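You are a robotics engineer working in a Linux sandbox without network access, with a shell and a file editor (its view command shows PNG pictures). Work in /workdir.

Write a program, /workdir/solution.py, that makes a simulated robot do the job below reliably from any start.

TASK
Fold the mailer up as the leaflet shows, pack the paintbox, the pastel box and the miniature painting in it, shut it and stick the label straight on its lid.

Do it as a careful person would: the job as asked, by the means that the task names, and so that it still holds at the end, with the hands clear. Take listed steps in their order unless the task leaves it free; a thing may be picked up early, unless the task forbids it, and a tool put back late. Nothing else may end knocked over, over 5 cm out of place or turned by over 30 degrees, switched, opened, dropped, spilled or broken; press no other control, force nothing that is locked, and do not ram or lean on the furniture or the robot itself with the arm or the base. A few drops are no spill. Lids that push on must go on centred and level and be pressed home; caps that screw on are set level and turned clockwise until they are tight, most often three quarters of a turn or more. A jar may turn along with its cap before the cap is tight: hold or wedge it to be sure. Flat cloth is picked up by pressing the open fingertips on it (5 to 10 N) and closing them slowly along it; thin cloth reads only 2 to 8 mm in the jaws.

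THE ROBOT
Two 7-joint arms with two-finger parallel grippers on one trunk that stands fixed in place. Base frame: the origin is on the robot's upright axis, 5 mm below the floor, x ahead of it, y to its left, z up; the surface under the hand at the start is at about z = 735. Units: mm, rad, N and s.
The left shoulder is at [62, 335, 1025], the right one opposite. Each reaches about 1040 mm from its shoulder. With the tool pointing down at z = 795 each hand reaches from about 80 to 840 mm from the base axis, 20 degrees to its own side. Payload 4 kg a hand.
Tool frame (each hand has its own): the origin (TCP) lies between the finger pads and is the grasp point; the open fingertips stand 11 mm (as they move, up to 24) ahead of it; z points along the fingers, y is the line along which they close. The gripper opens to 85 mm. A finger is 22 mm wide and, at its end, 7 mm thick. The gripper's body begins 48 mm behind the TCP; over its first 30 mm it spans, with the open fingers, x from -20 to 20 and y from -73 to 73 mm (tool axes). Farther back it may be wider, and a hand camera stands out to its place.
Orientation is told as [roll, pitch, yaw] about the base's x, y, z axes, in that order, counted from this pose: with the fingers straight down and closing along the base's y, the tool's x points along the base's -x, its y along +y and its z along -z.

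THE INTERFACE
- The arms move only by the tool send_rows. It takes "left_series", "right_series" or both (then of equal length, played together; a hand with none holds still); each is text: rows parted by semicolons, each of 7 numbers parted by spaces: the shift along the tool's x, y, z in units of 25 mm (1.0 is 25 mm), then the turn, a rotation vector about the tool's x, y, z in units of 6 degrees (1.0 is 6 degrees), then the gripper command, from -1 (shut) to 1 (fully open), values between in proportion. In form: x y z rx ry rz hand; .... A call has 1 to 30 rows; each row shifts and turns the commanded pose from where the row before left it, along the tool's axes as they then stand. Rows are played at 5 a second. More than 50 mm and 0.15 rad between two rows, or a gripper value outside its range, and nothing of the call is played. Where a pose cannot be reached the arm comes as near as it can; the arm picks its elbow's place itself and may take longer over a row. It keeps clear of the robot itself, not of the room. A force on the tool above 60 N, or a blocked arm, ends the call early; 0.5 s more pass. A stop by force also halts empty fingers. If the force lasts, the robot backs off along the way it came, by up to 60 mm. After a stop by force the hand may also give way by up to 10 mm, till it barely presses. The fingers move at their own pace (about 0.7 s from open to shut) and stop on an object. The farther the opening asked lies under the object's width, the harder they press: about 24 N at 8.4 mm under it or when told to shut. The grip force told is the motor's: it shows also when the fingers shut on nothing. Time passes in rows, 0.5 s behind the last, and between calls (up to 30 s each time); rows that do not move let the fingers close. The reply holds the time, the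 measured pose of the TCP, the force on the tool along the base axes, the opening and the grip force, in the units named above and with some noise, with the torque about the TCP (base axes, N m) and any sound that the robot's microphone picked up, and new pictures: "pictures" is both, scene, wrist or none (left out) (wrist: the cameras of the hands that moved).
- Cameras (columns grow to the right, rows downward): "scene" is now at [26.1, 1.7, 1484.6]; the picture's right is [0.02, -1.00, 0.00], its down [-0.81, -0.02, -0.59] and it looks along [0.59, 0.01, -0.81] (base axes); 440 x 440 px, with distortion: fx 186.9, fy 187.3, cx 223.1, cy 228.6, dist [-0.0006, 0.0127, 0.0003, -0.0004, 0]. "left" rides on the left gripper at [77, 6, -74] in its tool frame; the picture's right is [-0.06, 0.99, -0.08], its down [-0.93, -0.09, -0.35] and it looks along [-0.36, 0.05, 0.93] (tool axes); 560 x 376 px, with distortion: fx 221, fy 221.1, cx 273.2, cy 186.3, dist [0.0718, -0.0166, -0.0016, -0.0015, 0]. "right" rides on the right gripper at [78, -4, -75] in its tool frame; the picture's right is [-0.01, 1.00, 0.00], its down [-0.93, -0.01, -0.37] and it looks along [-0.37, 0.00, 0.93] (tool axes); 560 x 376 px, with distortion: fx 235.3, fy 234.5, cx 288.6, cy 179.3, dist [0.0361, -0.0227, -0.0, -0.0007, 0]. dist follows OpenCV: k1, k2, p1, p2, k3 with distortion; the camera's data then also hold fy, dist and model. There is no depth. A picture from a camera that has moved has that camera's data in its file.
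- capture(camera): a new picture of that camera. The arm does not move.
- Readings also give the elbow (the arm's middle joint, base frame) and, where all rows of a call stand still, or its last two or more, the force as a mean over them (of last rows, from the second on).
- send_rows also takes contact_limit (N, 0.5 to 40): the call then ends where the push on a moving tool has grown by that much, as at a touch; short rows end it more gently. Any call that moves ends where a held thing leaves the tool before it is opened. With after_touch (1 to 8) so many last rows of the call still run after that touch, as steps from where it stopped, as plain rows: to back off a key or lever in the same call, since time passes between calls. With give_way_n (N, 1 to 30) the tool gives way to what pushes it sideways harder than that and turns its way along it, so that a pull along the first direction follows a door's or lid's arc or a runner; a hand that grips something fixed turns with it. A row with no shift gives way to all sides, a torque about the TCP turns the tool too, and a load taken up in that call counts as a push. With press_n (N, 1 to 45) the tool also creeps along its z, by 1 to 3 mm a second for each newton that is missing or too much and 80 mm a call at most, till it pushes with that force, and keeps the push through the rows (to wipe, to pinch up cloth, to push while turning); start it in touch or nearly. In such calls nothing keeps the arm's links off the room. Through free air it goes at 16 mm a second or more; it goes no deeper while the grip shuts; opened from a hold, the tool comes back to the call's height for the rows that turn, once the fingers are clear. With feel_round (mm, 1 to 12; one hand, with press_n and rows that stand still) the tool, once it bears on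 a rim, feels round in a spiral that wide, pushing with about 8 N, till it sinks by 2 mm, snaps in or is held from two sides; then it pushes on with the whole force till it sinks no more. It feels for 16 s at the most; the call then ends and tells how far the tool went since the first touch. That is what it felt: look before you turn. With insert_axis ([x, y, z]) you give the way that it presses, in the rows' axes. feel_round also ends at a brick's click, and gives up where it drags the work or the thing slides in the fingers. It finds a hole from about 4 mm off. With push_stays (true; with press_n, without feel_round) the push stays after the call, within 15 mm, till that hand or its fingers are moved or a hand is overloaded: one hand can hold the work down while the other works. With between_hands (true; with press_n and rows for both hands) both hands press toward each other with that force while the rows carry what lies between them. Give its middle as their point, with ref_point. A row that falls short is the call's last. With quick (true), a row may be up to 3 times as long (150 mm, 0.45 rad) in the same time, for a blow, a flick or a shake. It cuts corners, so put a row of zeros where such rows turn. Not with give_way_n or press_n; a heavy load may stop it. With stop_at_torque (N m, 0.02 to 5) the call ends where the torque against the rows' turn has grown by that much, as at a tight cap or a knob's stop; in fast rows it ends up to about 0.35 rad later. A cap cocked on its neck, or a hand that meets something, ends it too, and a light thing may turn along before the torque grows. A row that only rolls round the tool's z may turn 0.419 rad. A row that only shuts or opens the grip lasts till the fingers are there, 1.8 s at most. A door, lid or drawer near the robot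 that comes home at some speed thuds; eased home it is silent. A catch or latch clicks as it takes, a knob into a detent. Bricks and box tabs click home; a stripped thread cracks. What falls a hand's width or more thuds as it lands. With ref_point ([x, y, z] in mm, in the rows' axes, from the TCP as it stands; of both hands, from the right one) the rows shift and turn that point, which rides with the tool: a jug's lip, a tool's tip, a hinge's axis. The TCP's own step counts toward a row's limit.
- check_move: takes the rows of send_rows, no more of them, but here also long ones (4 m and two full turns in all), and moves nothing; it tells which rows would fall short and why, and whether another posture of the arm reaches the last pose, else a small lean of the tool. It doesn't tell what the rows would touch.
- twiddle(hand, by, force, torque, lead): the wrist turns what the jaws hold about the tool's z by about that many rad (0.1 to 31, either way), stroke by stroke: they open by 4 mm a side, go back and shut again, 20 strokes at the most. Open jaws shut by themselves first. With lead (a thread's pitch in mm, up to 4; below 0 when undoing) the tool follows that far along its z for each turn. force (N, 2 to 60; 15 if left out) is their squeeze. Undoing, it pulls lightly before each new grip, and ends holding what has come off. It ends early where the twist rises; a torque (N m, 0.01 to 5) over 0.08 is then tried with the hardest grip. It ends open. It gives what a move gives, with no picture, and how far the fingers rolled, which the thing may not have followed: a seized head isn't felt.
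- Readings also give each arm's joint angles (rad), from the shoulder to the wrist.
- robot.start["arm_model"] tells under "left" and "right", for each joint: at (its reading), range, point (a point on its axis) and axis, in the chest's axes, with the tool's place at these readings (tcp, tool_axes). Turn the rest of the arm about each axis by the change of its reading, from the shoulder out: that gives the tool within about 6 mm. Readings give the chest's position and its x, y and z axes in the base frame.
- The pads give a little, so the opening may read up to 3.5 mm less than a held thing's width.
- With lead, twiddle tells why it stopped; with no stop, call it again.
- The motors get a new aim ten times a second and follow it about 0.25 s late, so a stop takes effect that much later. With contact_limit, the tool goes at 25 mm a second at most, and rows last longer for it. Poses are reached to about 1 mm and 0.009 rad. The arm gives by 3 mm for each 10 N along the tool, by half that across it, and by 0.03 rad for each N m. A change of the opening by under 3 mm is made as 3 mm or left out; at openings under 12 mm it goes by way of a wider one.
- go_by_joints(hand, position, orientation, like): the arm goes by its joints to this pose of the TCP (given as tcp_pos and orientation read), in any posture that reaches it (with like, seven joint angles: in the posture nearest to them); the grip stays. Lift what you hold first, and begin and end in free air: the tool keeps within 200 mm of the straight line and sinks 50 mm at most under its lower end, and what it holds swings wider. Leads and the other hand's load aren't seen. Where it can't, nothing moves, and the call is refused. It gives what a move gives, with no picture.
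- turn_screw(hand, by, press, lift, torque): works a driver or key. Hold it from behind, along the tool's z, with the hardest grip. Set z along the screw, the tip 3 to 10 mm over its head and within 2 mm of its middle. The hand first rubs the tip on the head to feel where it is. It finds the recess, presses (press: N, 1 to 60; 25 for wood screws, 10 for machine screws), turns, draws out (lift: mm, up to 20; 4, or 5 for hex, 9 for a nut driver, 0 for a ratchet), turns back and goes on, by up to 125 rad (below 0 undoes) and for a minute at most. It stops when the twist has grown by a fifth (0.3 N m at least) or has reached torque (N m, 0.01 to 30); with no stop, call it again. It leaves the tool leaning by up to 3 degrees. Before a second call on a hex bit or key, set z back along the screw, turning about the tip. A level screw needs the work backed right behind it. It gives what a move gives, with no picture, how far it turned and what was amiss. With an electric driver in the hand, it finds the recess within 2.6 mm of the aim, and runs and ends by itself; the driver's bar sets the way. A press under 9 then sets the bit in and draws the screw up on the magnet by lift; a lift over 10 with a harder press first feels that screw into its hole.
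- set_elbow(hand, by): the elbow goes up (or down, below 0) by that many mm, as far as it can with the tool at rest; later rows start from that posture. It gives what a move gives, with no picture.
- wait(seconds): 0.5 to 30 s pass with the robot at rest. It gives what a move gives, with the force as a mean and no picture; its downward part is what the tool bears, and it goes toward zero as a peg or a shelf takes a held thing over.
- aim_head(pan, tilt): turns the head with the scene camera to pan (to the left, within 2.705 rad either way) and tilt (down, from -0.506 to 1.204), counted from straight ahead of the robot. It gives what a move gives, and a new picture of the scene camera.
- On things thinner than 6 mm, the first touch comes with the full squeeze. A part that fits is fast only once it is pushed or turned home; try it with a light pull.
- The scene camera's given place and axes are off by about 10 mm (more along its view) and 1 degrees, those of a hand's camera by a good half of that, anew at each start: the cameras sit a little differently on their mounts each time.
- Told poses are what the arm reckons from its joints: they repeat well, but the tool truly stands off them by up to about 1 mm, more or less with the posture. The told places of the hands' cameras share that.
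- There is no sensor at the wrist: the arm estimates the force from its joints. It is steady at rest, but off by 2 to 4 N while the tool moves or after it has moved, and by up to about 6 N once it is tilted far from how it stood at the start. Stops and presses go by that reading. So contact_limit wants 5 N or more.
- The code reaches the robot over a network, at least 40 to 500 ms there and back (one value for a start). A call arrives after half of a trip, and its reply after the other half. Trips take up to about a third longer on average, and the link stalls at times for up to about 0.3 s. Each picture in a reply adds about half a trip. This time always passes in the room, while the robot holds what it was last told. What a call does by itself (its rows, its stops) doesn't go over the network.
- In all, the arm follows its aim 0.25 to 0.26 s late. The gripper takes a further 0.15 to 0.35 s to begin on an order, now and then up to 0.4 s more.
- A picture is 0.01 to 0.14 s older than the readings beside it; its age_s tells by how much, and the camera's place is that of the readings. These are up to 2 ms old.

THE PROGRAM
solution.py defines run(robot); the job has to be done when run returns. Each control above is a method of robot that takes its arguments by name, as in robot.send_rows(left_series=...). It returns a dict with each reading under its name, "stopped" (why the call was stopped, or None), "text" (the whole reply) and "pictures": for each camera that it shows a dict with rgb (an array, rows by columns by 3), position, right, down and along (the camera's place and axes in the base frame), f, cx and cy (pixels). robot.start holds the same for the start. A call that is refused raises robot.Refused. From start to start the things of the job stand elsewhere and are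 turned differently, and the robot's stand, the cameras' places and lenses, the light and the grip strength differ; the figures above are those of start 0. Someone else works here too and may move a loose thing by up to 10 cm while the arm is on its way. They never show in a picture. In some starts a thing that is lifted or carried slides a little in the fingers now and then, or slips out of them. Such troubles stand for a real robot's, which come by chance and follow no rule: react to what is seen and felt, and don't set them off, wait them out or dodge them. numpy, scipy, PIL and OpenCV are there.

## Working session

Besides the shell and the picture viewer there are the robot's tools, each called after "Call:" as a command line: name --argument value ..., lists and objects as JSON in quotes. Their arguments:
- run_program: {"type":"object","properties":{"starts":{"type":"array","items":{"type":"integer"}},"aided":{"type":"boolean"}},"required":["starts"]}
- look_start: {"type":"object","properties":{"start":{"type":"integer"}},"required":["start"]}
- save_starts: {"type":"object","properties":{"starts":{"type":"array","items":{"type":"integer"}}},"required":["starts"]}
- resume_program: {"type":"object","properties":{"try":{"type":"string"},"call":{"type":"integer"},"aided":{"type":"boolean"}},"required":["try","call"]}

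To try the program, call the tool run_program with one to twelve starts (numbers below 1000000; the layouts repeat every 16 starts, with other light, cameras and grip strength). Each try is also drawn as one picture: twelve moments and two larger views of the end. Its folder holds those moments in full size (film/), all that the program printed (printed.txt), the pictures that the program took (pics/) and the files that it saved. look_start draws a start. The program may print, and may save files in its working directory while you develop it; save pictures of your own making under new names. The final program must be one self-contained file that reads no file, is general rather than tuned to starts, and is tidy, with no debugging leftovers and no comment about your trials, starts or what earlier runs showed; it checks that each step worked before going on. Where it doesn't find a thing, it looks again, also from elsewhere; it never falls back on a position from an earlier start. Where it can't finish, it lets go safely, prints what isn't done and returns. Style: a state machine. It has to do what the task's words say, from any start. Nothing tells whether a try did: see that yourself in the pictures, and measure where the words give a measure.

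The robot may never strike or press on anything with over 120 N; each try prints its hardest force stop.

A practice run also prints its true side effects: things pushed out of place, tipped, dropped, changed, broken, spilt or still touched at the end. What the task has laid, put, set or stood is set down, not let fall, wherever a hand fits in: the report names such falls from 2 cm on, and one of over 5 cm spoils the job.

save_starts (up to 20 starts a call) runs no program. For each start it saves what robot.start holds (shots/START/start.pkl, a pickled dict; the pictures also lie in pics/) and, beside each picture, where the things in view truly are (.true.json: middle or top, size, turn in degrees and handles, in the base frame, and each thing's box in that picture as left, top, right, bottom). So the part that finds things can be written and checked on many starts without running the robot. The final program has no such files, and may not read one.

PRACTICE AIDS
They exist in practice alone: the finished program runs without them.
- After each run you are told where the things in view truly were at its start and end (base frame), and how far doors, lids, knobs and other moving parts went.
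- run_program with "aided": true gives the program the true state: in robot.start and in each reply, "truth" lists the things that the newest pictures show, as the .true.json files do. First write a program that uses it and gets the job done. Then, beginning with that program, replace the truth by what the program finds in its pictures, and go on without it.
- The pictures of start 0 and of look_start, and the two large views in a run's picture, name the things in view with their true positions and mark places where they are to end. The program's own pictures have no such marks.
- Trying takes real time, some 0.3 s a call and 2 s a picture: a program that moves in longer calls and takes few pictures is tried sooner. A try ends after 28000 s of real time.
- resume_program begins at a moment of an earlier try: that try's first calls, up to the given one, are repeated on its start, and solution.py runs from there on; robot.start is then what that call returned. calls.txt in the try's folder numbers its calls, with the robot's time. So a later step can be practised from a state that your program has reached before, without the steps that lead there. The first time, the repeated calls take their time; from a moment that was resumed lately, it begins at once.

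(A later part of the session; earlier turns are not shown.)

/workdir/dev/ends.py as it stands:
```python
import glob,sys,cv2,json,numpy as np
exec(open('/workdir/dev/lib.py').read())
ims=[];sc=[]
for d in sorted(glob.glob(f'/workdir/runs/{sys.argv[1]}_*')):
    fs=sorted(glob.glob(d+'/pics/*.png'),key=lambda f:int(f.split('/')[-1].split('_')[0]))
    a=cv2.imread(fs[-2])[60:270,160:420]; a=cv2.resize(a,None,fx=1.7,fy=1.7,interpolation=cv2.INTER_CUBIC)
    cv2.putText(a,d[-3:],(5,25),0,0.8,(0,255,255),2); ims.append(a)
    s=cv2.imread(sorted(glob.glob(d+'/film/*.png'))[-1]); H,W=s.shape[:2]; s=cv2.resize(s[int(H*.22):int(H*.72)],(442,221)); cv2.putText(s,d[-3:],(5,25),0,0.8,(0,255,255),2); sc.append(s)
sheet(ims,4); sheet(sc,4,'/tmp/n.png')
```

Call:
run_program --starts '[175,176,177,178,191,192,193,194,198,205,210,215]' --aided false

```text
start 175: the program ran to its end; ended at 1987 s after 1031 calls; force stops 0; side effects: none; picture: runs/084_start175/film.png
truly, at the start (base frame, mm): mailer middle [397.0, -26.0, 728.0], turned -89.0 degrees; paintbox middle [585.0, 221.0, 734.0], turned -107.0 degrees; mailer inside top [401.0, -26.0, 729.0], turned -89.0 degrees; pastel box middle [473.0, 367.0, 734.0], turned -70.0 degrees; miniature painting middle [643.0, 422.0, 735.0], turned 37.0 degrees; label middle [447.0, -392.0, 801.0], turned -101.0 degrees; mailer right back ear middle [490.0, -145.0, 728.0], turned to 0.0 degrees (shut 90.0, open 0.0); mailer right lid wing middle [582.0, -136.0, 728.0], turned to 0.0 degrees (shut 90.0, open 0.0); mailer right outer wall middle [399.0, -160.0, 728.0], turned to -0.0 degrees (shut 90.0, open 0.0); mailer back wall middle [490.0, -25.0, 728.0], turned to -0.0 degrees (shut 90.0, open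 0.0); mailer right wall top middle [400.0, -198.0, 728.0], turned to 0.0 degrees (shut 90.0, open 0.0); mailer lid middle [581.0, -23.0, 728.0], turned to -0.0 degrees (shut 90.0, open 0.0); mailer right inner wall middle [401.0, -236.0, 728.0], turned to 0.0 degrees (shut 90.0, open 0.0); mailer tuck flap middle [668.0, -22.0, 728.0], turned to -0.0 degrees (shut 90.0, open 0.0); label feeder middle [482.0, -398.0, 764.0], turned -101.0 degrees; mailer right front ear middle [308.0, -148.0, 728.0], turned to -0.0 degrees (shut 90.0, open 0.0)
truly, at the end (base frame, mm): label middle [514.0, 39.0, 797.0], turned -73.0 degrees
truly, parts that move: mailer right back ear turns from 90 (shut) to 0 (open) degrees: 0 at the start, -28 to 156.7 on the way, 89.5 at the end; mailer right lid wing turns from 90 (shut) to 0 (open) degrees: 0 at the start, 0 to 157.1 on the way, 92.4 at the end; mailer right outer wall turns from 90 (shut) to 0 (open) degrees: -0 at the start, -0 to 90.3 on the way, 89.6 at the end; mailer back wall turns from 90 (shut) to 0 (open) degrees: -0 at the start, -0 to 148.4 on the way, 90.9 at the end; mailer right wall top turns from 90 (shut) to 0 (open) degrees: 0 at the start, -0.1 to 98.9 on the way, 88.3 at the end; mailer lid turns from 90 (shut) to 0 (open) degrees: -0 at the start, -3.7 to 91.5 on the way, 91.5 at the end; mailer right inner wall turns from 90 (shut) to 0 (open) degrees: 0 at the start, 0 to 109.6 on the way, 91.1 at the end; mailer tuck flap turns from 90 (shut) to 0 (open) degrees: -0 at the start, -0 to 114 on the way, 88.2 at the end
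Trouble while raising the back wall: the back wall still lies flat
Trouble while raising the back wall: the back wall still lies flat
The mailer is packed, shut and labelled.

start 176: the program ran to its end; ended at 1990 s after 963 calls; force stops 0; side effects: none; picture: runs/084_start176/film.png
truly, at the start (base frame, mm): mailer middle [557.0, 91.0, 737.0], turned -127.0 degrees; paintbox middle [356.0, 318.0, 744.0], turned 103.0 degrees; mailer inside top [560.0, 89.0, 738.0], turned -127.0 degrees; pastel box middle [559.0, 418.0, 743.0], turned 17.0 degrees; miniature painting middle [462.0, 380.0, 743.0], turned 172.0 degrees; label middle [511.0, -239.0, 810.0], turned -100.0 degrees; mailer right front ear middle [411.0, 51.0, 737.0], turned to -0.0 degrees (shut 90.0, open 0.0); mailer right wall top middle [453.0, -45.0, 737.0], turned to 0.0 degrees (shut 90.0, open 0.0); mailer right inner wall middle [430.0, -75.0, 737.0], turned to 0.0 degrees (shut 90.0, open 0.0); mailer right outer wall middle [476.0, -15.0, 737.0], turned to -0.0 degrees (shut 90.0, open 0.0); mailer front wall middle [484.0, 147.0, 737.0], turned to 0.0 degrees (shut 90.0, open 0.0); mailer right back ear middle [556.0, -60.0, 737.0], turned to 0.0 degrees (shut 90.0, open 0.0); mailer back wall middle [631.0, 35.0, 737.0], turned to -0.0 degrees (shut 90.0, open 0.0); label feeder middle [546.0, -245.0, 773.0], turned -100.0 degrees; mailer right lid wing middle [634.0, -110.0, 737.0], turned to 0.0 degrees (shut 90.0, open 0.0); mailer left front ear middle [558.0, 242.0, 737.0], turned to -0.0 degrees (shut 90.0, open 0.0)
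truly, at the end (base frame, mm): mailer middle [506.0, 94.0, 737.0], turned -73.0 degrees; label middle [511.0, 73.0, 806.0], turned -74.0 degrees
truly, parts that move: mailer right front ear turns from 90 (shut) to 0 (open) degrees: -0 at the start, -20.5 to 152.2 on the way, 89.5 at the end; mailer right wall top turns from 90 (shut) to 0 (open) degrees: 0 at the start, -0.1 to 98.9 on the way, 93.3 at the end; mailer right inner wall turns from 90 (shut) to 0 (open) degrees: 0 at the start, 0 to 110.3 on the way, 86.1 at the end; mailer right outer wall turns from 90 (shut) to 0 (open) degrees: -0 at the start, -0 to 90.3 on the way, 89.6 at the end; mailer front wall turns from 90 (shut) to 0 (open) degrees: 0 at the start, 0 to 145.4 on the way, 89.4 at the end; mailer right back ear turns from 90 (shut) to 0 (open) degrees: 0 at the start, -27.8 to 157.9 on the way, 89.5 at the end; mailer back wall turns from 90 (shut) to 0 (open) degrees: -0 at the start, -0 to 148.1 on the way, 91 at the end; mailer right lid wing turns from 90 (shut) to 0 (open) degrees: 0 at the start, 0 to 157.9 on the way, 94 at the end
Trouble while moving the goods out of the blank's way: the miniature painting has moved
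The mailer is packed, shut and labelled.

start 177: the program ran to its end; ended at 2005 s after 1027 calls; force stops 0; side effects: none; picture: runs/084_start177/film.png
truly, at the start (base frame, mm): mailer middle [604.0, -268.0, 725.0], turned 83.0 degrees; paintbox middle [571.0, 197.0, 731.0], turned -72.0 degrees; mailer inside top [600.0, -267.0, 726.0], turned 83.0 degrees; pastel box middle [598.0, 55.0, 732.0], turned 107.0 degrees; miniature painting middle [460.0, 154.0, 731.0], turned 58.0 degrees; label middle [379.0, -497.0, 798.0], turned -107.0 degrees; mailer left back ear middle [498.0, -376.0, 725.0], turned to 0.0 degrees (shut 90.0, open 0.0); mailer back wall middle [512.0, -256.0, 725.0], turned to -0.0 degrees (shut 90.0, open 0.0); mailer left lid wing middle [408.0, -356.0, 725.0], turned to 0.0 degrees (shut 90.0, open 0.0); mailer left outer wall middle [587.0, -400.0, 725.0], turned to -0.0 degrees (shut 90.0, open 0.0); mailer lid middle [422.0, -244.0, 725.0], turned to -0.0 degrees (shut 90.0, open 0.0); mailer left wall top middle [582.0, -438.0, 725.0], turned to 0.0 degrees (shut 90.0, open 0.0); label feeder middle [413.0, -507.0, 761.0], turned -107.0 degrees; mailer left inner wall middle [577.0, -475.0, 725.0], turned to 0.0 degrees (shut 90.0, open 0.0); mailer left front ear middle [679.0, -399.0, 725.0], turned to -0.0 degrees (shut 90.0, open 0.0); mailer tuck flap middle [335.0, -233.0, 725.0], turned to -0.0 degrees (shut 90.0, open 0.0)
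truly, at the end (base frame, mm): mailer middle [503.0, 61.0, 725.0], turned -73.0 degrees; label middle [514.0, 38.0, 795.0], turned -74.0 degrees; label feeder middle [411.0, -508.0, 761.0], turned -107.0 degrees
truly, parts that move: mailer left back ear turns from 90 (shut) to 0 (open) degrees: 0 at the start, -27.8 to 154.6 on the way, 89.5 at the end; mailer back wall turns from 90 (shut) to 0 (open) degrees: -0 at the start, -0 to 147.9 on the way, 91 at the end; mailer left lid wing turns from 90 (shut) to 0 (open) degrees: 0 at the start, 0 to 160.2 on the way, 94.7 at the end; mailer left outer wall turns from 90 (shut) to 0 (open) degrees: -0 at the start, -2.1 to 90.3 on the way, 89.6 at the end; mailer lid turns from 90 (shut) to 0 (open) degrees: -0 at the start, -4 to 91.4 on the way, 91.4 at the end; mailer left wall top turns from 90 (shut) to 0 (open) degrees: 0 at the start, -0.2 to 99.2 on the way, 82.8 at the end; mailer left inner wall turns from 90 (shut) to 0 (open) degrees: 0 at the start, 0 to 109.2 on the way, 96.5 at the end; mailer left front ear turns from 90 (shut) to 0 (open) degrees: -0 at the start, -22.5 to 151.2 on the way, 89.5 at the end
Trouble while moving the goods out of the blank's way: the pastel box has moved
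The mailer is packed, shut and labelled.

start 178: the program ran to its end; ended at 2032 s after 1046 calls; force stops 0; side effects: none; picture: runs/084_start178/film.png
truly, at the start (base frame, mm): mailer middle [590.0, 252.0, 733.0], turned -180.0 degrees; paintbox middle [557.0, 462.0, 739.0], turned 157.0 degrees; mailer inside top [590.0, 248.0, 734.0], turned -180.0 degrees; pastel box middle [395.0, 534.0, 740.0], turned -127.0 degrees; miniature painting middle [398.0, 388.0, 740.0], turned -76.0 degrees; label middle [476.0, -143.0, 806.0], turned -75.0 degrees; mailer right lid wing middle [478.0, 68.0, 733.0], turned to 0.0 degrees (shut 90.0, open 0.0); label feeder middle [511.0, -134.0, 769.0], turned -75.0 degrees; mailer right back ear middle [470.0, 160.0, 733.0], turned to 0.0 degrees (shut 90.0, open 0.0); mailer right front ear middle [469.0, 342.0, 733.0], turned to -0.0 degrees (shut 90.0, open 0.0); mailer front wall middle [590.0, 344.0, 733.0], turned to 0.0 degrees (shut 90.0, open 0.0); mailer tuck flap middle [591.0, -19.0, 733.0], turned to -0.0 degrees (shut 90.0, open 0.0); mailer lid middle [591.0, 68.0, 733.0], turned to -0.0 degrees (shut 90.0, open 0.0); leaflet middle [825.0, 589.0, 864.0], turned -81.0 degrees; mailer right inner wall middle [381.0, 251.0, 733.0], turned to 0.0 degrees (shut 90.0, open 0.0); mailer right wall top middle [418.0, 251.0, 733.0], turned to 0.0 degrees (shut 90.0, open 0.0)
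truly, at the end (base frame, mm): label middle [536.0, 124.0, 802.0], turned -72.0 degrees
truly, parts that move: mailer right lid wing turns from 90 (shut) to 0 (open) degrees: 0 at the start, 0 to 157.7 on the way, 92.4 at the end; mailer right back ear turns from 90 (shut) to 0 (open) degrees: 0 at the start, -27.8 to 158.4 on the way, 89.5 at the end; mailer right front ear turns from 90 (shut) to 0 (open) degrees: -0 at the start, -22.5 to 153.3 on the way, 89.5 at the end; mailer front wall turns from 90 (shut) to 0 (open) degrees: 0 at the start, 0 to 146.3 on the way, 89.4 at the end; mailer tuck flap turns from 90 (shut) to 0 (open) degrees: -0 at the start, -0.9 to 112.4 on the way, 88.3 at the end; mailer lid turns from 90 (shut) to 0 (open) degrees: -0 at the start, -3.6 to 91.4 on the way, 91.4 at the end; mailer right inner wall turns from 90 (shut) to 0 (open) degrees: 0 at the start, 0 to 110.4 on the way, 94.1 at the end; mailer right wall top turns from 90 (shut) to 0 (open) degrees: 0 at the start, -0.2 to 98.9 on the way, 85.2 at the end
Trouble while moving the goods out of the blank's way: stopped in row 6 (left hand): the held thing left the tool; the commanded pose is now the measured one
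Trouble while packing the miniature painting: stopped in row 4 (left hand): the held thing left the tool; the commanded pose is now the measured one
Trouble while packing the pastel box: the pastel box has moved
The mailer is packed, shut and labelled.

start 191: the program ran to its end; ended at 1961 s after 901 calls; force stops 0; side effects: none; picture: runs/084_start191/film.png
truly, at the start (base frame, mm): mailer middle [397.0, -26.0, 728.0], turned -89.0 degrees; paintbox middle [585.0, 221.0, 734.0], turned -107.0 degrees; mailer inside top [401.0, -26.0, 729.0], turned -89.0 degrees; pastel box middle [473.0, 367.0, 734.0], turned -70.0 degrees; miniature painting middle [643.0, 422.0, 735.0], turned 37.0 degrees; label middle [447.0, -392.0, 801.0], turned -101.0 degrees; mailer left inner wall middle [394.0, 184.0, 728.0], turned to 0.0 degrees (shut 90.0, open 0.0); mailer back wall middle [490.0, -25.0, 728.0], turned to -0.0 degrees (shut 90.0, open 0.0); mailer right back ear middle [490.0, -145.0, 728.0], turned to 0.0 degrees (shut 90.0, open 0.0); mailer left wall top middle [394.0, 146.0, 728.0], turned to 0.0 degrees (shut 90.0, open 0.0); mailer right outer wall middle [399.0, -160.0, 728.0], turned to -0.0 degrees (shut 90.0, open 0.0); leaflet middle [837.0, 313.0, 859.0], turned -89.0 degrees; mailer lid middle [581.0, -23.0, 728.0], turned to -0.0 degrees (shut 90.0, open 0.0); mailer left back ear middle [486.0, 96.0, 728.0], turned to 0.0 degrees (shut 90.0, open 0.0); mailer right wall top middle [400.0, -198.0, 728.0], turned to 0.0 degrees (shut 90.0, open 0.0); mailer right lid wing middle [582.0, -136.0, 728.0], turned to 0.0 degrees (shut 90.0, open 0.0)
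truly, at the end (base frame, mm): mailer middle [508.0, 60.0, 728.0], turned -73.0 degrees; label middle [513.0, 38.0, 797.0], turned -74.0 degrees
truly, parts that move: mailer left inner wall turns from 90 (shut) to 0 (open) degrees: 0 at the start, 0 to 109.9 on the way, 96.6 at the end; mailer back wall turns from 90 (shut) to 0 (open) degrees: -0 at the start, -0 to 148.2 on the way, 91 at the end; mailer right back ear turns from 90 (shut) to 0 (open) degrees: 0 at the start, -27.8 to 157.2 on the way, 89.5 at the end; mailer left wall top turns from 90 (shut) to 0 (open) degrees: 0 at the start, -0.2 to 99.2 on the way, 82.8 at the end; mailer right outer wall turns from 90 (shut) to 0 (open) degrees: -0 at the start, -0 to 90.3 on the way, 89.6 at the end; mailer lid turns from 90 (shut) to 0 (open) degrees: -0 at the start, -3.6 to 91.4 on the way, 91.3 at the end; mailer left back ear turns from 90 (shut) to 0 (open) degrees: 0 at the start, -27.8 to 151.3 on the way, 89.5 at the end; mailer right wall top turns from 90 (shut) to 0 (open) degrees: 0 at the start, -0.1 to 99 on the way, 92.7 at the end
Trouble while packing the paintbox: stopped in row 13 (left hand): the held thing left the tool; the commanded pose is now the measured one
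The mailer is packed, shut and labelled.

start 192: the program ran to its end; ended at 1832 s after 964 calls; force stops 0; side effects: none; picture: runs/084_start192/film.png
truly, at the start (base frame, mm): mailer middle [557.0, 91.0, 737.0], turned -127.0 degrees; paintbox middle [356.0, 318.0, 744.0], turned 103.0 degrees; mailer inside top [560.0, 89.0, 738.0], turned -127.0 degrees; pastel box middle [559.0, 418.0, 743.0], turned 17.0 degrees; miniature painting middle [462.0, 380.0, 743.0], turned 172.0 degrees; label middle [511.0, -239.0, 810.0], turned -100.0 degrees; mailer right inner wall middle [430.0, -75.0, 737.0], turned to 0.0 degrees (shut 90.0, open 0.0); mailer right wall top middle [453.0, -45.0, 737.0], turned to 0.0 degrees (shut 90.0, open 0.0); mailer right front ear middle [411.0, 51.0, 737.0], turned to -0.0 degrees (shut 90.0, open 0.0); mailer right outer wall middle [476.0, -15.0, 737.0], turned to -0.0 degrees (shut 90.0, open 0.0); mailer left front ear middle [558.0, 242.0, 737.0], turned to -0.0 degrees (shut 90.0, open 0.0); mailer right back ear middle [556.0, -60.0, 737.0], turned to 0.0 degrees (shut 90.0, open 0.0); mailer front wall middle [484.0, 147.0, 737.0], turned to 0.0 degrees (shut 90.0, open 0.0); mailer left inner wall middle [684.0, 258.0, 737.0], turned to 0.0 degrees (shut 90.0, open 0.0); label feeder middle [546.0, -245.0, 773.0], turned -100.0 degrees; mailer left wall top middle [661.0, 228.0, 737.0], turned to 0.0 degrees (shut 90.0, open 0.0)
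truly, at the end (base frame, mm): label middle [511.0, 65.0, 806.0], turned -73.0 degrees
truly, parts that move: mailer right inner wall turns from 90 (shut) to 0 (open) degrees: 0 at the start, 0 to 109.7 on the way, 86.9 at the end; mailer right wall top turns from 90 (shut) to 0 (open) degrees: 0 at the start, -0.2 to 98.7 on the way, 92.6 at the end; mailer right front ear turns from 90 (shut) to 0 (open) degrees: -0 at the start, -21 to 155 on the way, 89.5 at the end; mailer right outer wall turns from 90 (shut) to 0 (open) degrees: -0 at the start, -0 to 90.3 on the way, 89.6 at the end; mailer left front ear turns from 90 (shut) to 0 (open) degrees: -0 at the start, -21 to 152.5 on the way, 89.5 at the end; mailer right back ear turns from 90 (shut) to 0 (open) degrees: 0 at the start, -27.8 to 157.7 on the way, 89.5 at the end; mailer front wall turns from 90 (shut) to 0 (open) degrees: 0 at the start, 0 to 145.7 on the way, 89.3 at the end; mailer left inner wall turns from 90 (shut) to 0 (open) degrees: 0 at the start, 0 to 108.9 on the way, 93.9 at the end
Trouble while packing the miniature painting: the miniature painting has moved
The mailer is packed, shut and labelled.

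start 193: the program ran to its end; ended at 2052 s after 1019 calls; force stops 0; side effects: none; picture: runs/084_start193/film.png
truly, at the start (base frame, mm): mailer middle [604.0, -268.0, 725.0], turned 83.0 degrees; paintbox middle [571.0, 197.0, 731.0], turned -72.0 degrees; mailer inside top [600.0, -267.0, 726.0], turned 83.0 degrees; pastel box middle [598.0, 55.0, 732.0], turned 107.0 degrees; miniature painting middle [460.0, 154.0, 731.0], turned 58.0 degrees; label middle [379.0, -497.0, 798.0], turned -107.0 degrees; mailer left back ear middle [498.0, -376.0, 725.0], turned to 0.0 degrees (shut 90.0, open 0.0); label feeder middle [413.0, -507.0, 761.0], turned -107.0 degrees; mailer left lid wing middle [408.0, -356.0, 725.0], turned to 0.0 degrees (shut 90.0, open 0.0); mailer left outer wall middle [587.0, -400.0, 725.0], turned to -0.0 degrees (shut 90.0, open 0.0); mailer left wall top middle [582.0, -438.0, 725.0], turned to 0.0 degrees (shut 90.0, open 0.0); mailer back wall middle [512.0, -256.0, 725.0], turned to -0.0 degrees (shut 90.0, open 0.0); mailer left inner wall middle [577.0, -475.0, 725.0], turned to 0.0 degrees (shut 90.0, open 0.0); mailer lid middle [422.0, -244.0, 725.0], turned to -0.0 degrees (shut 90.0, open 0.0); mailer left front ear middle [679.0, -399.0, 725.0], turned to -0.0 degrees (shut 90.0, open 0.0); mailer tuck flap middle [335.0, -233.0, 725.0], turned to -0.0 degrees (shut 90.0, open 0.0)
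truly, at the end (base frame, mm): label middle [508.0, 37.0, 794.0], turned -75.0 degrees; label feeder middle [413.0, -507.0, 761.0], turned -107.0 degrees
truly, parts that move: mailer left back ear turns from 90 (shut) to 0 (open) degrees: 0 at the start, -27.8 to 151.9 on the way, 89.5 at the end; mailer left lid wing turns from 90 (shut) to 0 (open) degrees: 0 at the start, 0 to 156.7 on the way, 93.4 at the end; mailer left outer wall turns from 90 (shut) to 0 (open) degrees: -0 at the start, -1.6 to 90.3 on the way, 89.6 at the end; mailer left wall top turns from 90 (shut) to 0 (open) degrees: 0 at the start, -0.4 to 99.1 on the way, 87.9 at the end; mailer back wall turns from 90 (shut) to 0 (open) degrees: -0 at the start, -0 to 148.3 on the way, 90.9 at the end; mailer left inner wall turns from 90 (shut) to 0 (open) degrees: 0 at the start, 0 to 107.8 on the way, 91.5 at the end; mailer lid turns from 90 (shut) to 0 (open) degrees: -0 at the start, -3.5 to 91.5 on the way, 91.5 at the end; mailer left front ear turns from 90 (shut) to 0 (open) degrees: -0 at the start, -22.5 to 153.8 on the way, 89.5 at the end
The mailer is packed, shut and labelled.

start 194: the program ran to its end; ended at 1991 s after 1002 calls; force stops 0; side effects: none; picture: runs/084_start194/film.png
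truly, at the start (base frame, mm): mailer middle [590.0, 252.0, 733.0], turned -180.0 degrees; paintbox middle [557.0, 462.0, 739.0], turned 157.0 degrees; mailer inside top [590.0, 248.0, 734.0], turned -180.0 degrees; pastel box middle [395.0, 534.0, 740.0], turned -127.0 degrees; miniature painting middle [398.0, 388.0, 740.0], turned -76.0 degrees; label middle [476.0, -143.0, 806.0], turned -75.0 degrees; mailer right lid wing middle [478.0, 68.0, 733.0], turned to 0.0 degrees (shut 90.0, open 0.0); mailer right back ear middle [470.0, 160.0, 733.0], turned to 0.0 degrees (shut 90.0, open 0.0); label feeder middle [511.0, -134.0, 769.0], turned -75.0 degrees; mailer right inner wall middle [381.0, 251.0, 733.0], turned to 0.0 degrees (shut 90.0, open 0.0); mailer right wall top middle [418.0, 251.0, 733.0], turned to 0.0 degrees (shut 90.0, open 0.0); mailer right outer wall middle [457.0, 251.0, 733.0], turned to -0.0 degrees (shut 90.0, open 0.0); mailer lid middle [591.0, 68.0, 733.0], turned to -0.0 degrees (shut 90.0, open 0.0); mailer tuck flap middle [591.0, -19.0, 733.0], turned to -0.0 degrees (shut 90.0, open 0.0); mailer back wall middle [591.0, 159.0, 733.0], turned to -0.0 degrees (shut 90.0, open 0.0); mailer right front ear middle [469.0, 342.0, 733.0], turned to -0.0 degrees (shut 90.0, open 0.0)
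truly, at the end (base frame, mm): label middle [530.0, 133.0, 802.0], turned -74.0 degrees
truly, parts that move: mailer right lid wing turns from 90 (shut) to 0 (open) degrees: 0 at the start, 0 to 157 on the way, 93.3 at the end; mailer right back ear turns from 90 (shut) to 0 (open) degrees: 0 at the start, -27.8 to 158.6 on the way, 89.5 at the end; mailer right inner wall turns from 90 (shut) to 0 (open) degrees: 0 at the start, 0 to 110 on the way, 86.6 at the end; mailer right wall top turns from 90 (shut) to 0 (open) degrees: 0 at the start, -0.3 to 98.4 on the way, 92.8 at the end; mailer right outer wall turns from 90 (shut) to 0 (open) degrees: -0 at the start, -0 to 90.3 on the way, 89.6 at the end; mailer lid turns from 90 (shut) to 0 (open) degrees: -0 at the start, -3.6 to 91.4 on the way, 91.3 at the end; mailer tuck flap turns from 90 (shut) to 0 (open) degrees: -0 at the start, -0.7 to 114.8 on the way, 88.3 at the end; mailer back wall turns from 90 (shut) to 0 (open) degrees: -0 at the start, -0 to 147.9 on the way, 91 at the end
Trouble while packing the miniature painting: stopped in row 5 (left hand): the held thing left the tool; the commanded pose is now the measured one
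The mailer is packed, shut and labelled.

start 198: the program ran to its end; ended at 2168 s after 990 calls; force stops 0; side effects: none; picture: runs/084_start198/film.png
truly, at the start (base frame, mm): mailer middle [544.0, -17.0, 722.0], turned 30.0 degrees; paintbox middle [325.0, 456.0, 729.0], turned 131.0 degrees; mailer inside top [542.0, -13.0, 724.0], turned 30.0 degrees; pastel box middle [488.0, 319.0, 728.0], turned 54.0 degrees; miniature painting middle [631.0, 293.0, 729.0], turned -132.0 degrees; label middle [312.0, -288.0, 796.0], turned -116.0 degrees; mailer right lid wing middle [552.0, 198.0, 722.0], turned to 0.0 degrees (shut 90.0, open 0.0); mailer tuck flap middle [410.0, 218.0, 722.0], turned to -0.0 degrees (shut 90.0, open 0.0); mailer left outer wall middle [428.0, -83.0, 722.0], turned to -0.0 degrees (shut 90.0, open 0.0); mailer left wall top middle [395.0, -102.0, 722.0], turned to 0.0 degrees (shut 90.0, open 0.0); mailer left front ear middle [484.0, -156.0, 722.0], turned to -0.0 degrees (shut 90.0, open 0.0); mailer left back ear middle [394.0, 3.0, 722.0], turned to 0.0 degrees (shut 90.0, open 0.0); mailer lid middle [453.0, 143.0, 722.0], turned to -0.0 degrees (shut 90.0, open 0.0); mailer left inner wall middle [362.0, -120.0, 722.0], turned to 0.0 degrees (shut 90.0, open 0.0); mailer right back ear middle [604.0, 122.0, 722.0], turned to 0.0 degrees (shut 90.0, open 0.0); leaflet middle [804.0, 462.0, 853.0], turned -95.0 degrees
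truly, at the end (base frame, mm): label middle [490.0, 10.0, 792.0], turned -83.0 degrees
truly, parts that move: mailer right lid wing turns from 90 (shut) to 0 (open) degrees: 0 at the start, 0 to 155.6 on the way, 92.3 at the end; mailer tuck flap turns from 90 (shut) to 0 (open) degrees: -0 at the start, -0 to 119 on the way, 88.3 at the end; mailer left outer wall turns from 90 (shut) to 0 (open) degrees: -0 at the start, -0.3 to 90.4 on the way, 89.6 at the end; mailer left wall top turns from 90 (shut) to 0 (open) degrees: 0 at the start, -0.2 to 99.2 on the way, 87.8 at the end; mailer left front ear turns from 90 (shut) to 0 (open) degrees: -0 at the start, -23.3 to 154.6 on the way, 89.5 at the end; mailer left back ear turns from 90 (shut) to 0 (open) degrees: 0 at the start, -27.8 to 153.5 on the way, 89.5 at the end; mailer lid turns from 90 (shut) to 0 (open) degrees: -0 at the start, -3.3 to 91.3 on the way, 91.3 at the end; mailer left inner wall turns from 90 (shut) to 0 (open) degrees: 0 at the start, 0 to 109.7 on the way, 91.6 at the end
Trouble while packing the pastel box: stopped in row 5 (left hand): the held thing left the tool; the commanded pose is now the measured one
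The mailer is packed, shut and labelled.

start 205: the program ran to its end; ended at 1945 s after 938 calls; force stops 0; side effects: none; picture: runs/084_start205/film.png
truly, at the start (base frame, mm): mailer middle [481.0, -44.0, 729.0], turned -90.0 degrees; paintbox middle [386.0, 335.0, 735.0], turned 157.0 degrees; mailer inside top [485.0, -44.0, 731.0], turned -90.0 degrees; pastel box middle [543.0, 290.0, 736.0], turned 163.0 degrees; miniature painting middle [665.0, 156.0, 735.0], turned -76.0 degrees; label middle [646.0, -337.0, 803.0], turned -49.0 degrees; mailer right wall top middle [481.0, -215.0, 729.0], turned to 0.0 degrees (shut 90.0, open 0.0); mailer right outer wall middle [481.0, -177.0, 729.0], turned to -0.0 degrees (shut 90.0, open 0.0); mailer right inner wall middle [481.0, -253.0, 729.0], turned to 0.0 degrees (shut 90.0, open 0.0); mailer right back ear middle [572.0, -164.0, 729.0], turned to 0.0 degrees (shut 90.0, open 0.0); mailer right front ear middle [390.0, -164.0, 729.0], turned to -0.0 degrees (shut 90.0, open 0.0); label feeder middle [673.0, -314.0, 765.0], turned -49.0 degrees; mailer right lid wing middle [664.0, -156.0, 729.0], turned to 0.0 degrees (shut 90.0, open 0.0); mailer back wall middle [574.0, -43.0, 729.0], turned to -0.0 degrees (shut 90.0, open 0.0); mailer left inner wall middle [481.0, 166.0, 729.0], turned to 0.0 degrees (shut 90.0, open 0.0); mailer front wall middle [389.0, -44.0, 729.0], turned to 0.0 degrees (shut 90.0, open 0.0)
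truly, at the end (base frame, mm): label middle [514.0, 41.0, 799.0], turned -73.0 degrees
truly, parts that move: mailer right wall top turns from 90 (shut) to 0 (open) degrees: 0 at the start, -0.1 to 99 on the way, 92.3 at the end; mailer right outer wall turns from 90 (shut) to 0 (open) degrees: -0 at the start, -0 to 90.3 on the way, 89.6 at the end; mailer right inner wall turns from 90 (shut) to 0 (open) degrees: 0 at the start, 0 to 109.1 on the way, 87.1 at the end; mailer right back ear turns from 90 (shut) to 0 (open) degrees: 0 at the start, -27.8 to 153.5 on the way, 89.5 at the end; mailer right front ear turns from 90 (shut) to 0 (open) degrees: -0 at the start, -23.1 to 155.4 on the way, 89.5 at the end; mailer right lid wing turns from 90 (shut) to 0 (open) degrees: 0 at the start, 0 to 156.5 on the way, 92.5 at the end; mailer back wall turns from 90 (shut) to 0 (open) degrees: -0 at the start, -0 to 148.4 on the way, 91 at the end; mailer left inner wall turns from 90 (shut) to 0 (open) degrees: 0 at the start, 0 to 108.5 on the way, 94.1 at the end
The mailer is packed, shut and labelled.

start 210: the program ran to its end; ended at 2122 s after 968 calls; force stops 0; side effects: none; picture: runs/084_start210/film.png
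truly, at the start (base frame, mm): mailer middle [590.0, 252.0, 733.0], turned -180.0 degrees; paintbox middle [557.0, 462.0, 739.0], turned 157.0 degrees; mailer inside top [590.0, 248.0, 734.0], turned -180.0 degrees; pastel box middle [395.0, 534.0, 740.0], turned -127.0 degrees; miniature painting middle [398.0, 388.0, 740.0], turned -76.0 degrees; label middle [476.0, -143.0, 806.0], turned -75.0 degrees; mailer right lid wing middle [478.0, 68.0, 733.0], turned to 0.0 degrees (shut 90.0, open 0.0); mailer right back ear middle [470.0, 160.0, 733.0], turned to 0.0 degrees (shut 90.0, open 0.0); mailer right inner wall middle [381.0, 251.0, 733.0], turned to 0.0 degrees (shut 90.0, open 0.0); mailer right wall top middle [418.0, 251.0, 733.0], turned to 0.0 degrees (shut 90.0, open 0.0); label feeder middle [511.0, -134.0, 769.0], turned -75.0 degrees; mailer right outer wall middle [457.0, 251.0, 733.0], turned to -0.0 degrees (shut 90.0, open 0.0); mailer lid middle [591.0, 68.0, 733.0], turned to -0.0 degrees (shut 90.0, open 0.0); mailer right front ear middle [469.0, 343.0, 733.0], turned to -0.0 degrees (shut 90.0, open 0.0); mailer tuck flap middle [591.0, -19.0, 733.0], turned to -0.0 degrees (shut 90.0, open 0.0); mailer back wall middle [591.0, 159.0, 733.0], turned to -0.0 degrees (shut 90.0, open 0.0)
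truly, at the end (base frame, mm): mailer middle [527.0, 153.0, 733.0], turned -74.0 degrees; label middle [533.0, 131.0, 802.0], turned -73.0 degrees
truly, parts that move: mailer right lid wing turns from 90 (shut) to 0 (open) degrees: 0 at the start, 0 to 157 on the way, 93.4 at the end; mailer right back ear turns from 90 (shut) to 0 (open) degrees: 0 at the start, -27.4 to 155.2 on the way, 89.5 at the end; mailer right inner wall turns from 90 (shut) to 0 (open) degrees: 0 at the start, 0 to 110.3 on the way, 85.8 at the end; mailer right wall top turns from 90 (shut) to 0 (open) degrees: 0 at the start, -0.4 to 98.8 on the way, 93.6 at the end; mailer right outer wall turns from 90 (shut) to 0 (open) degrees: -0 at the start, -0 to 90.3 on the way, 89.6 at the end; mailer lid turns from 90 (shut) to 0 (open) degrees: -0 at the start, -3.3 to 91.4 on the way, 91.4 at the end; mailer right front ear turns from 90 (shut) to 0 (open) degrees: -0 at the start, -21.8 to 154 on the way, 89.5 at the end; mailer tuck flap turns from 90 (shut) to 0 (open) degrees: -0 at the start, -0 to 116.1 on the way, 88.3 at the end
The mailer is packed, shut and labelled.

start 215: the program ran to its end; ended at 1917 s after 957 calls; force stops 0; side effects: none; picture: runs/084_start215/film.png
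truly, at the start (base frame, mm): mailer middle [411.0, -88.0, 730.0], turned -134.0 degrees; paintbox middle [462.0, 171.0, 736.0], turned 9.0 degrees; mailer inside top [414.0, -91.0, 731.0], turned -134.0 degrees; pastel box middle [421.0, 272.0, 736.0], turned 104.0 degrees; miniature painting middle [624.0, 126.0, 736.0], turned -55.0 degrees; label middle [409.0, -492.0, 803.0], turned -88.0 degrees; mailer right lid wing middle [464.0, -297.0, 730.0], turned to 0.0 degrees (shut 90.0, open 0.0); mailer right back ear middle [393.0, -238.0, 730.0], turned to 0.0 degrees (shut 90.0, open 0.0); mailer lid middle [543.0, -216.0, 730.0], turned to -0.0 degrees (shut 90.0, open 0.0); mailer back wall middle [478.0, -152.0, 730.0], turned to -0.0 degrees (shut 90.0, open 0.0); mailer left inner wall middle [557.0, 63.0, 730.0], turned to 0.0 degrees (shut 90.0, open 0.0); mailer tuck flap middle [606.0, -276.0, 730.0], turned to -0.0 degrees (shut 90.0, open 0.0); mailer left front ear middle [429.0, 62.0, 730.0], turned to -0.0 degrees (shut 90.0, open 0.0); label feeder middle [445.0, -491.0, 766.0], turned -88.0 degrees; mailer left wall top middle [531.0, 36.0, 730.0], turned to 0.0 degrees (shut 90.0, open 0.0); mailer right outer wall middle [318.0, -184.0, 730.0], turned to -0.0 degrees (shut 90.0, open 0.0)
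truly, at the end (base frame, mm): label middle [514.0, 46.0, 799.0], turned -73.0 degrees; label feeder middle [445.0, -491.0, 766.0], turned -88.0 degrees
truly, parts that move: mailer right lid wing turns from 90 (shut) to 0 (open) degrees: 0 at the start, 0 to 156.8 on the way, 92.2 at the end; mailer right back ear turns from 90 (shut) to 0 (open) degrees: 0 at the start, -26.7 to 156.9 on the way, 89.5 at the end; mailer lid turns from 90 (shut) to 0 (open) degrees: -0 at the start, -3.1 to 91.4 on the way, 91.4 at the end; mailer back wall turns from 90 (shut) to 0 (open) degrees: -0 at the start, -0 to 147.4 on the way, 91 at the end; mailer left inner wall turns from 90 (shut) to 0 (open) degrees: 0 at the start, 0 to 109.5 on the way, 94.5 at the end; mailer tuck flap turns from 90 (shut) to 0 (open) degrees: -0 at the start, -0.8 to 116.4 on the way, 88.2 at the end; mailer left front ear turns from 90 (shut) to 0 (open) degrees: -0 at the start, -21.9 to 156.9 on the way, 89.5 at the end; mailer left wall top turns from 90 (shut) to 0 (open) degrees: 0 at the start, -0.5 to 99.1 on the way, 84.9 at the end
Trouble while moving the goods out of the blank's way: stopped in row 4 (left hand): the held thing left the tool; the commanded pose is now the measured one
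The mailer is packed, shut and labelled.
```

```bash
cd /workdir; python3 dev/ends.py 084; cp /tmp/m.png /tmp/ends.png; python3 dev/check.py 084 "{175:(514,39,797,-73),176:(511,73,806,-74),177:(514,38,795,-74),178:(536,124,802,-72),191:(513,38,797,-74),192:(511,65,806,-73),193:(508,37,794,-75),194:(530,133,802,-74),198:(490,10,792,-83),205:(514,41,799,-73),210:(533,131,802,-73),215:(514,46,799,-73)}"
```

```text
175 agree 0.65 true label - fitted mailer -0.4 | in picture -0.1 [24.3 -0. ] 0.01
176 agree 0.66 true label - fitted mailer -1.6 | in picture -0.5 [21.6 -1.5] 0.27
177 agree 0.70 true label - fitted mailer -0.4 | in picture -0.6 [25.4  4. ] 0.31
178 agree 0.55 true label - fitted mailer -1.1 | in picture -0.6 [24.3 -3.7] 0.08
191 agree 0.64 true label - fitted mailer -1.2 | in picture -0.4 [22.  -4.2] 0.23
192 agree 0.69 true label - fitted mailer -0.2 | in picture 0.3 [22.  -4.1] 0.17
193 agree 0.79 true label - fitted mailer -1.0 | in picture -0.5 [21.4 -2.9] 0.72
194 agree 0.74 true label - fitted mailer -0.0 | in picture -0.9 [22.2 -1.4] 0.69
198 agree 0.82 true label - fitted mailer -1.1 | in picture 0.3 [21.1  0.3] 0.79
205 agree 0.82 true label - fitted mailer -0.5 | in picture 0.0 [22. -0.] 0.00
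210 agree 0.77 true label - fitted mailer 0.9 | in picture 0.0 [28.2 -6.3] 0.17
215 agree 0.49 true label - fitted mailer 0.3 | in picture -0.0 [22.  0.] 0.00
```

View /tmp/ends.png

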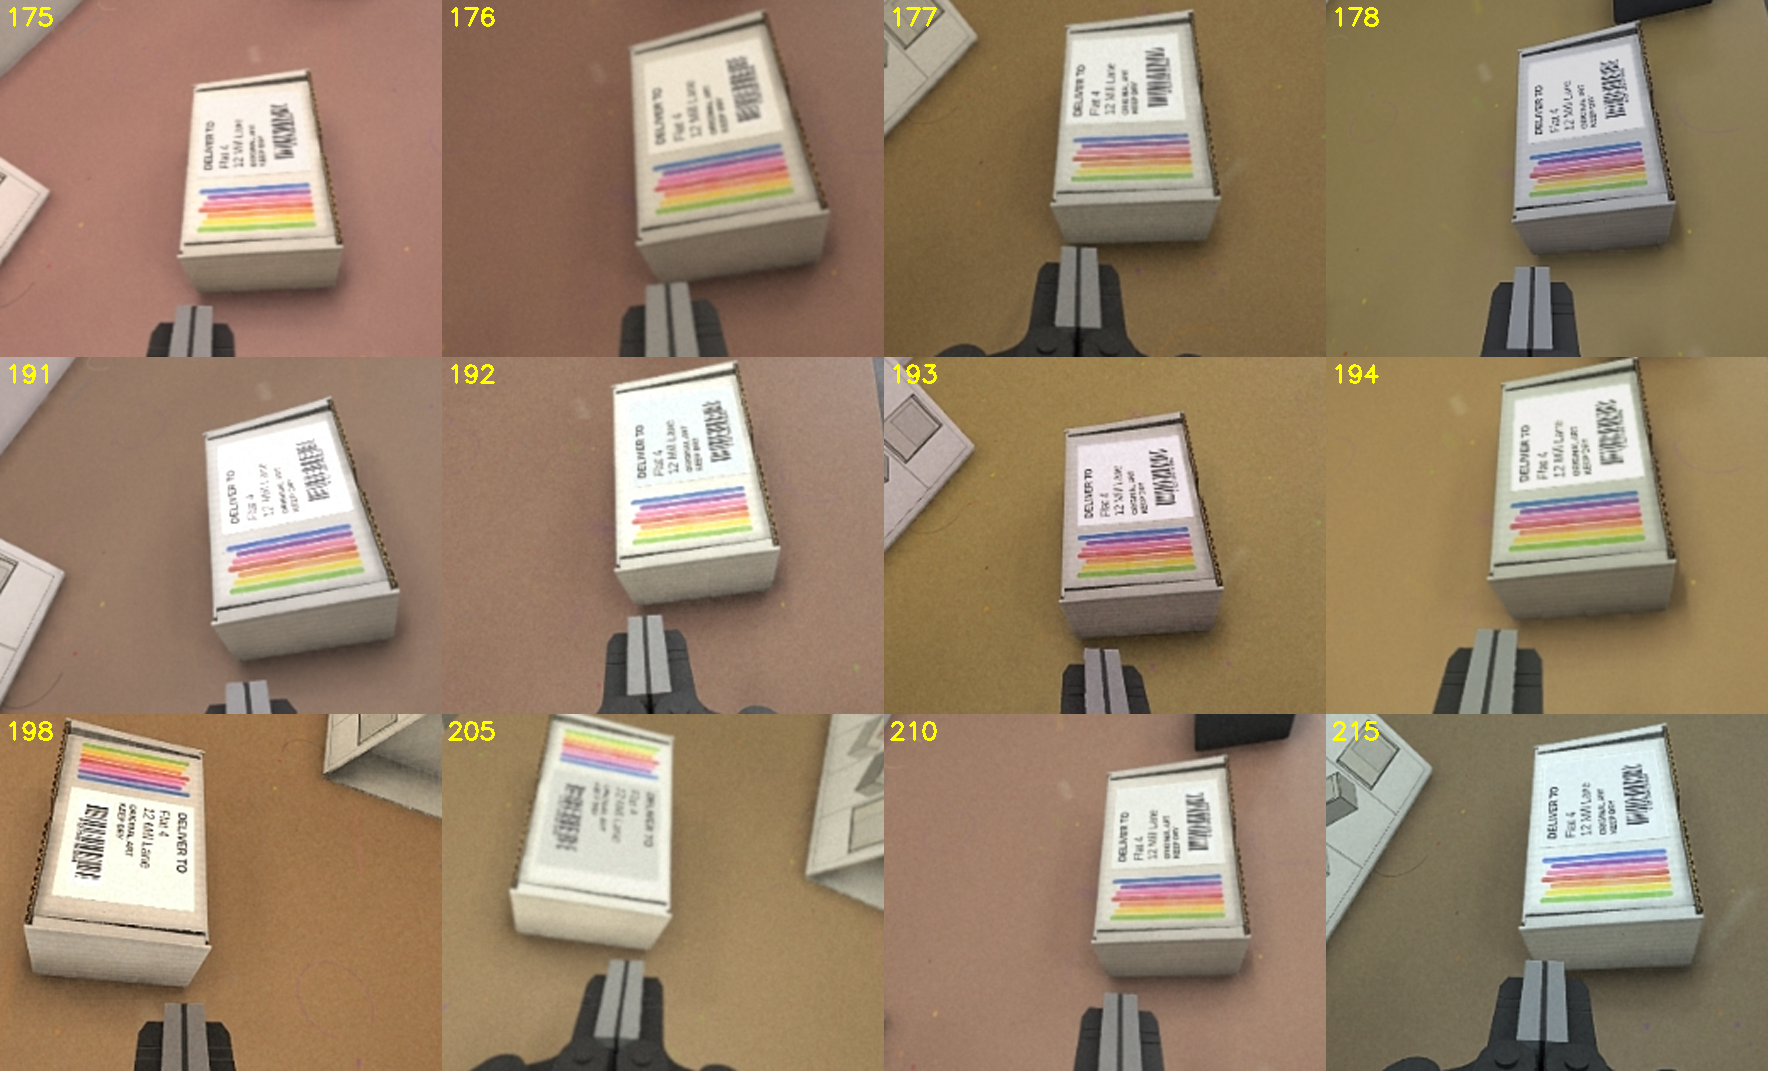

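View /tmp/m.png

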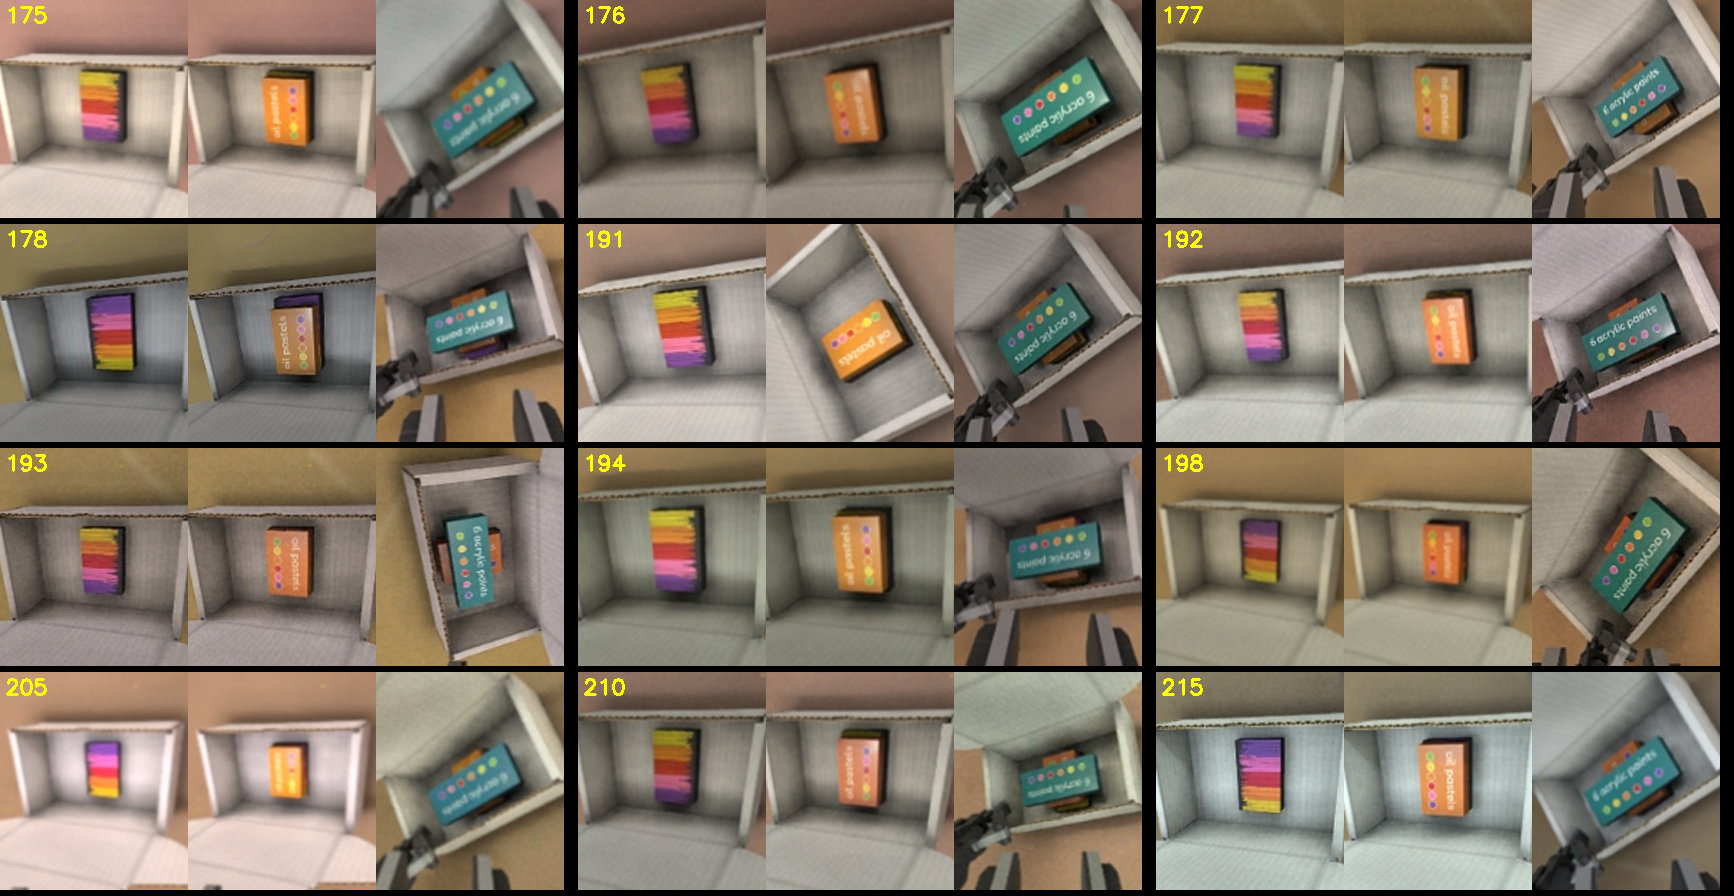

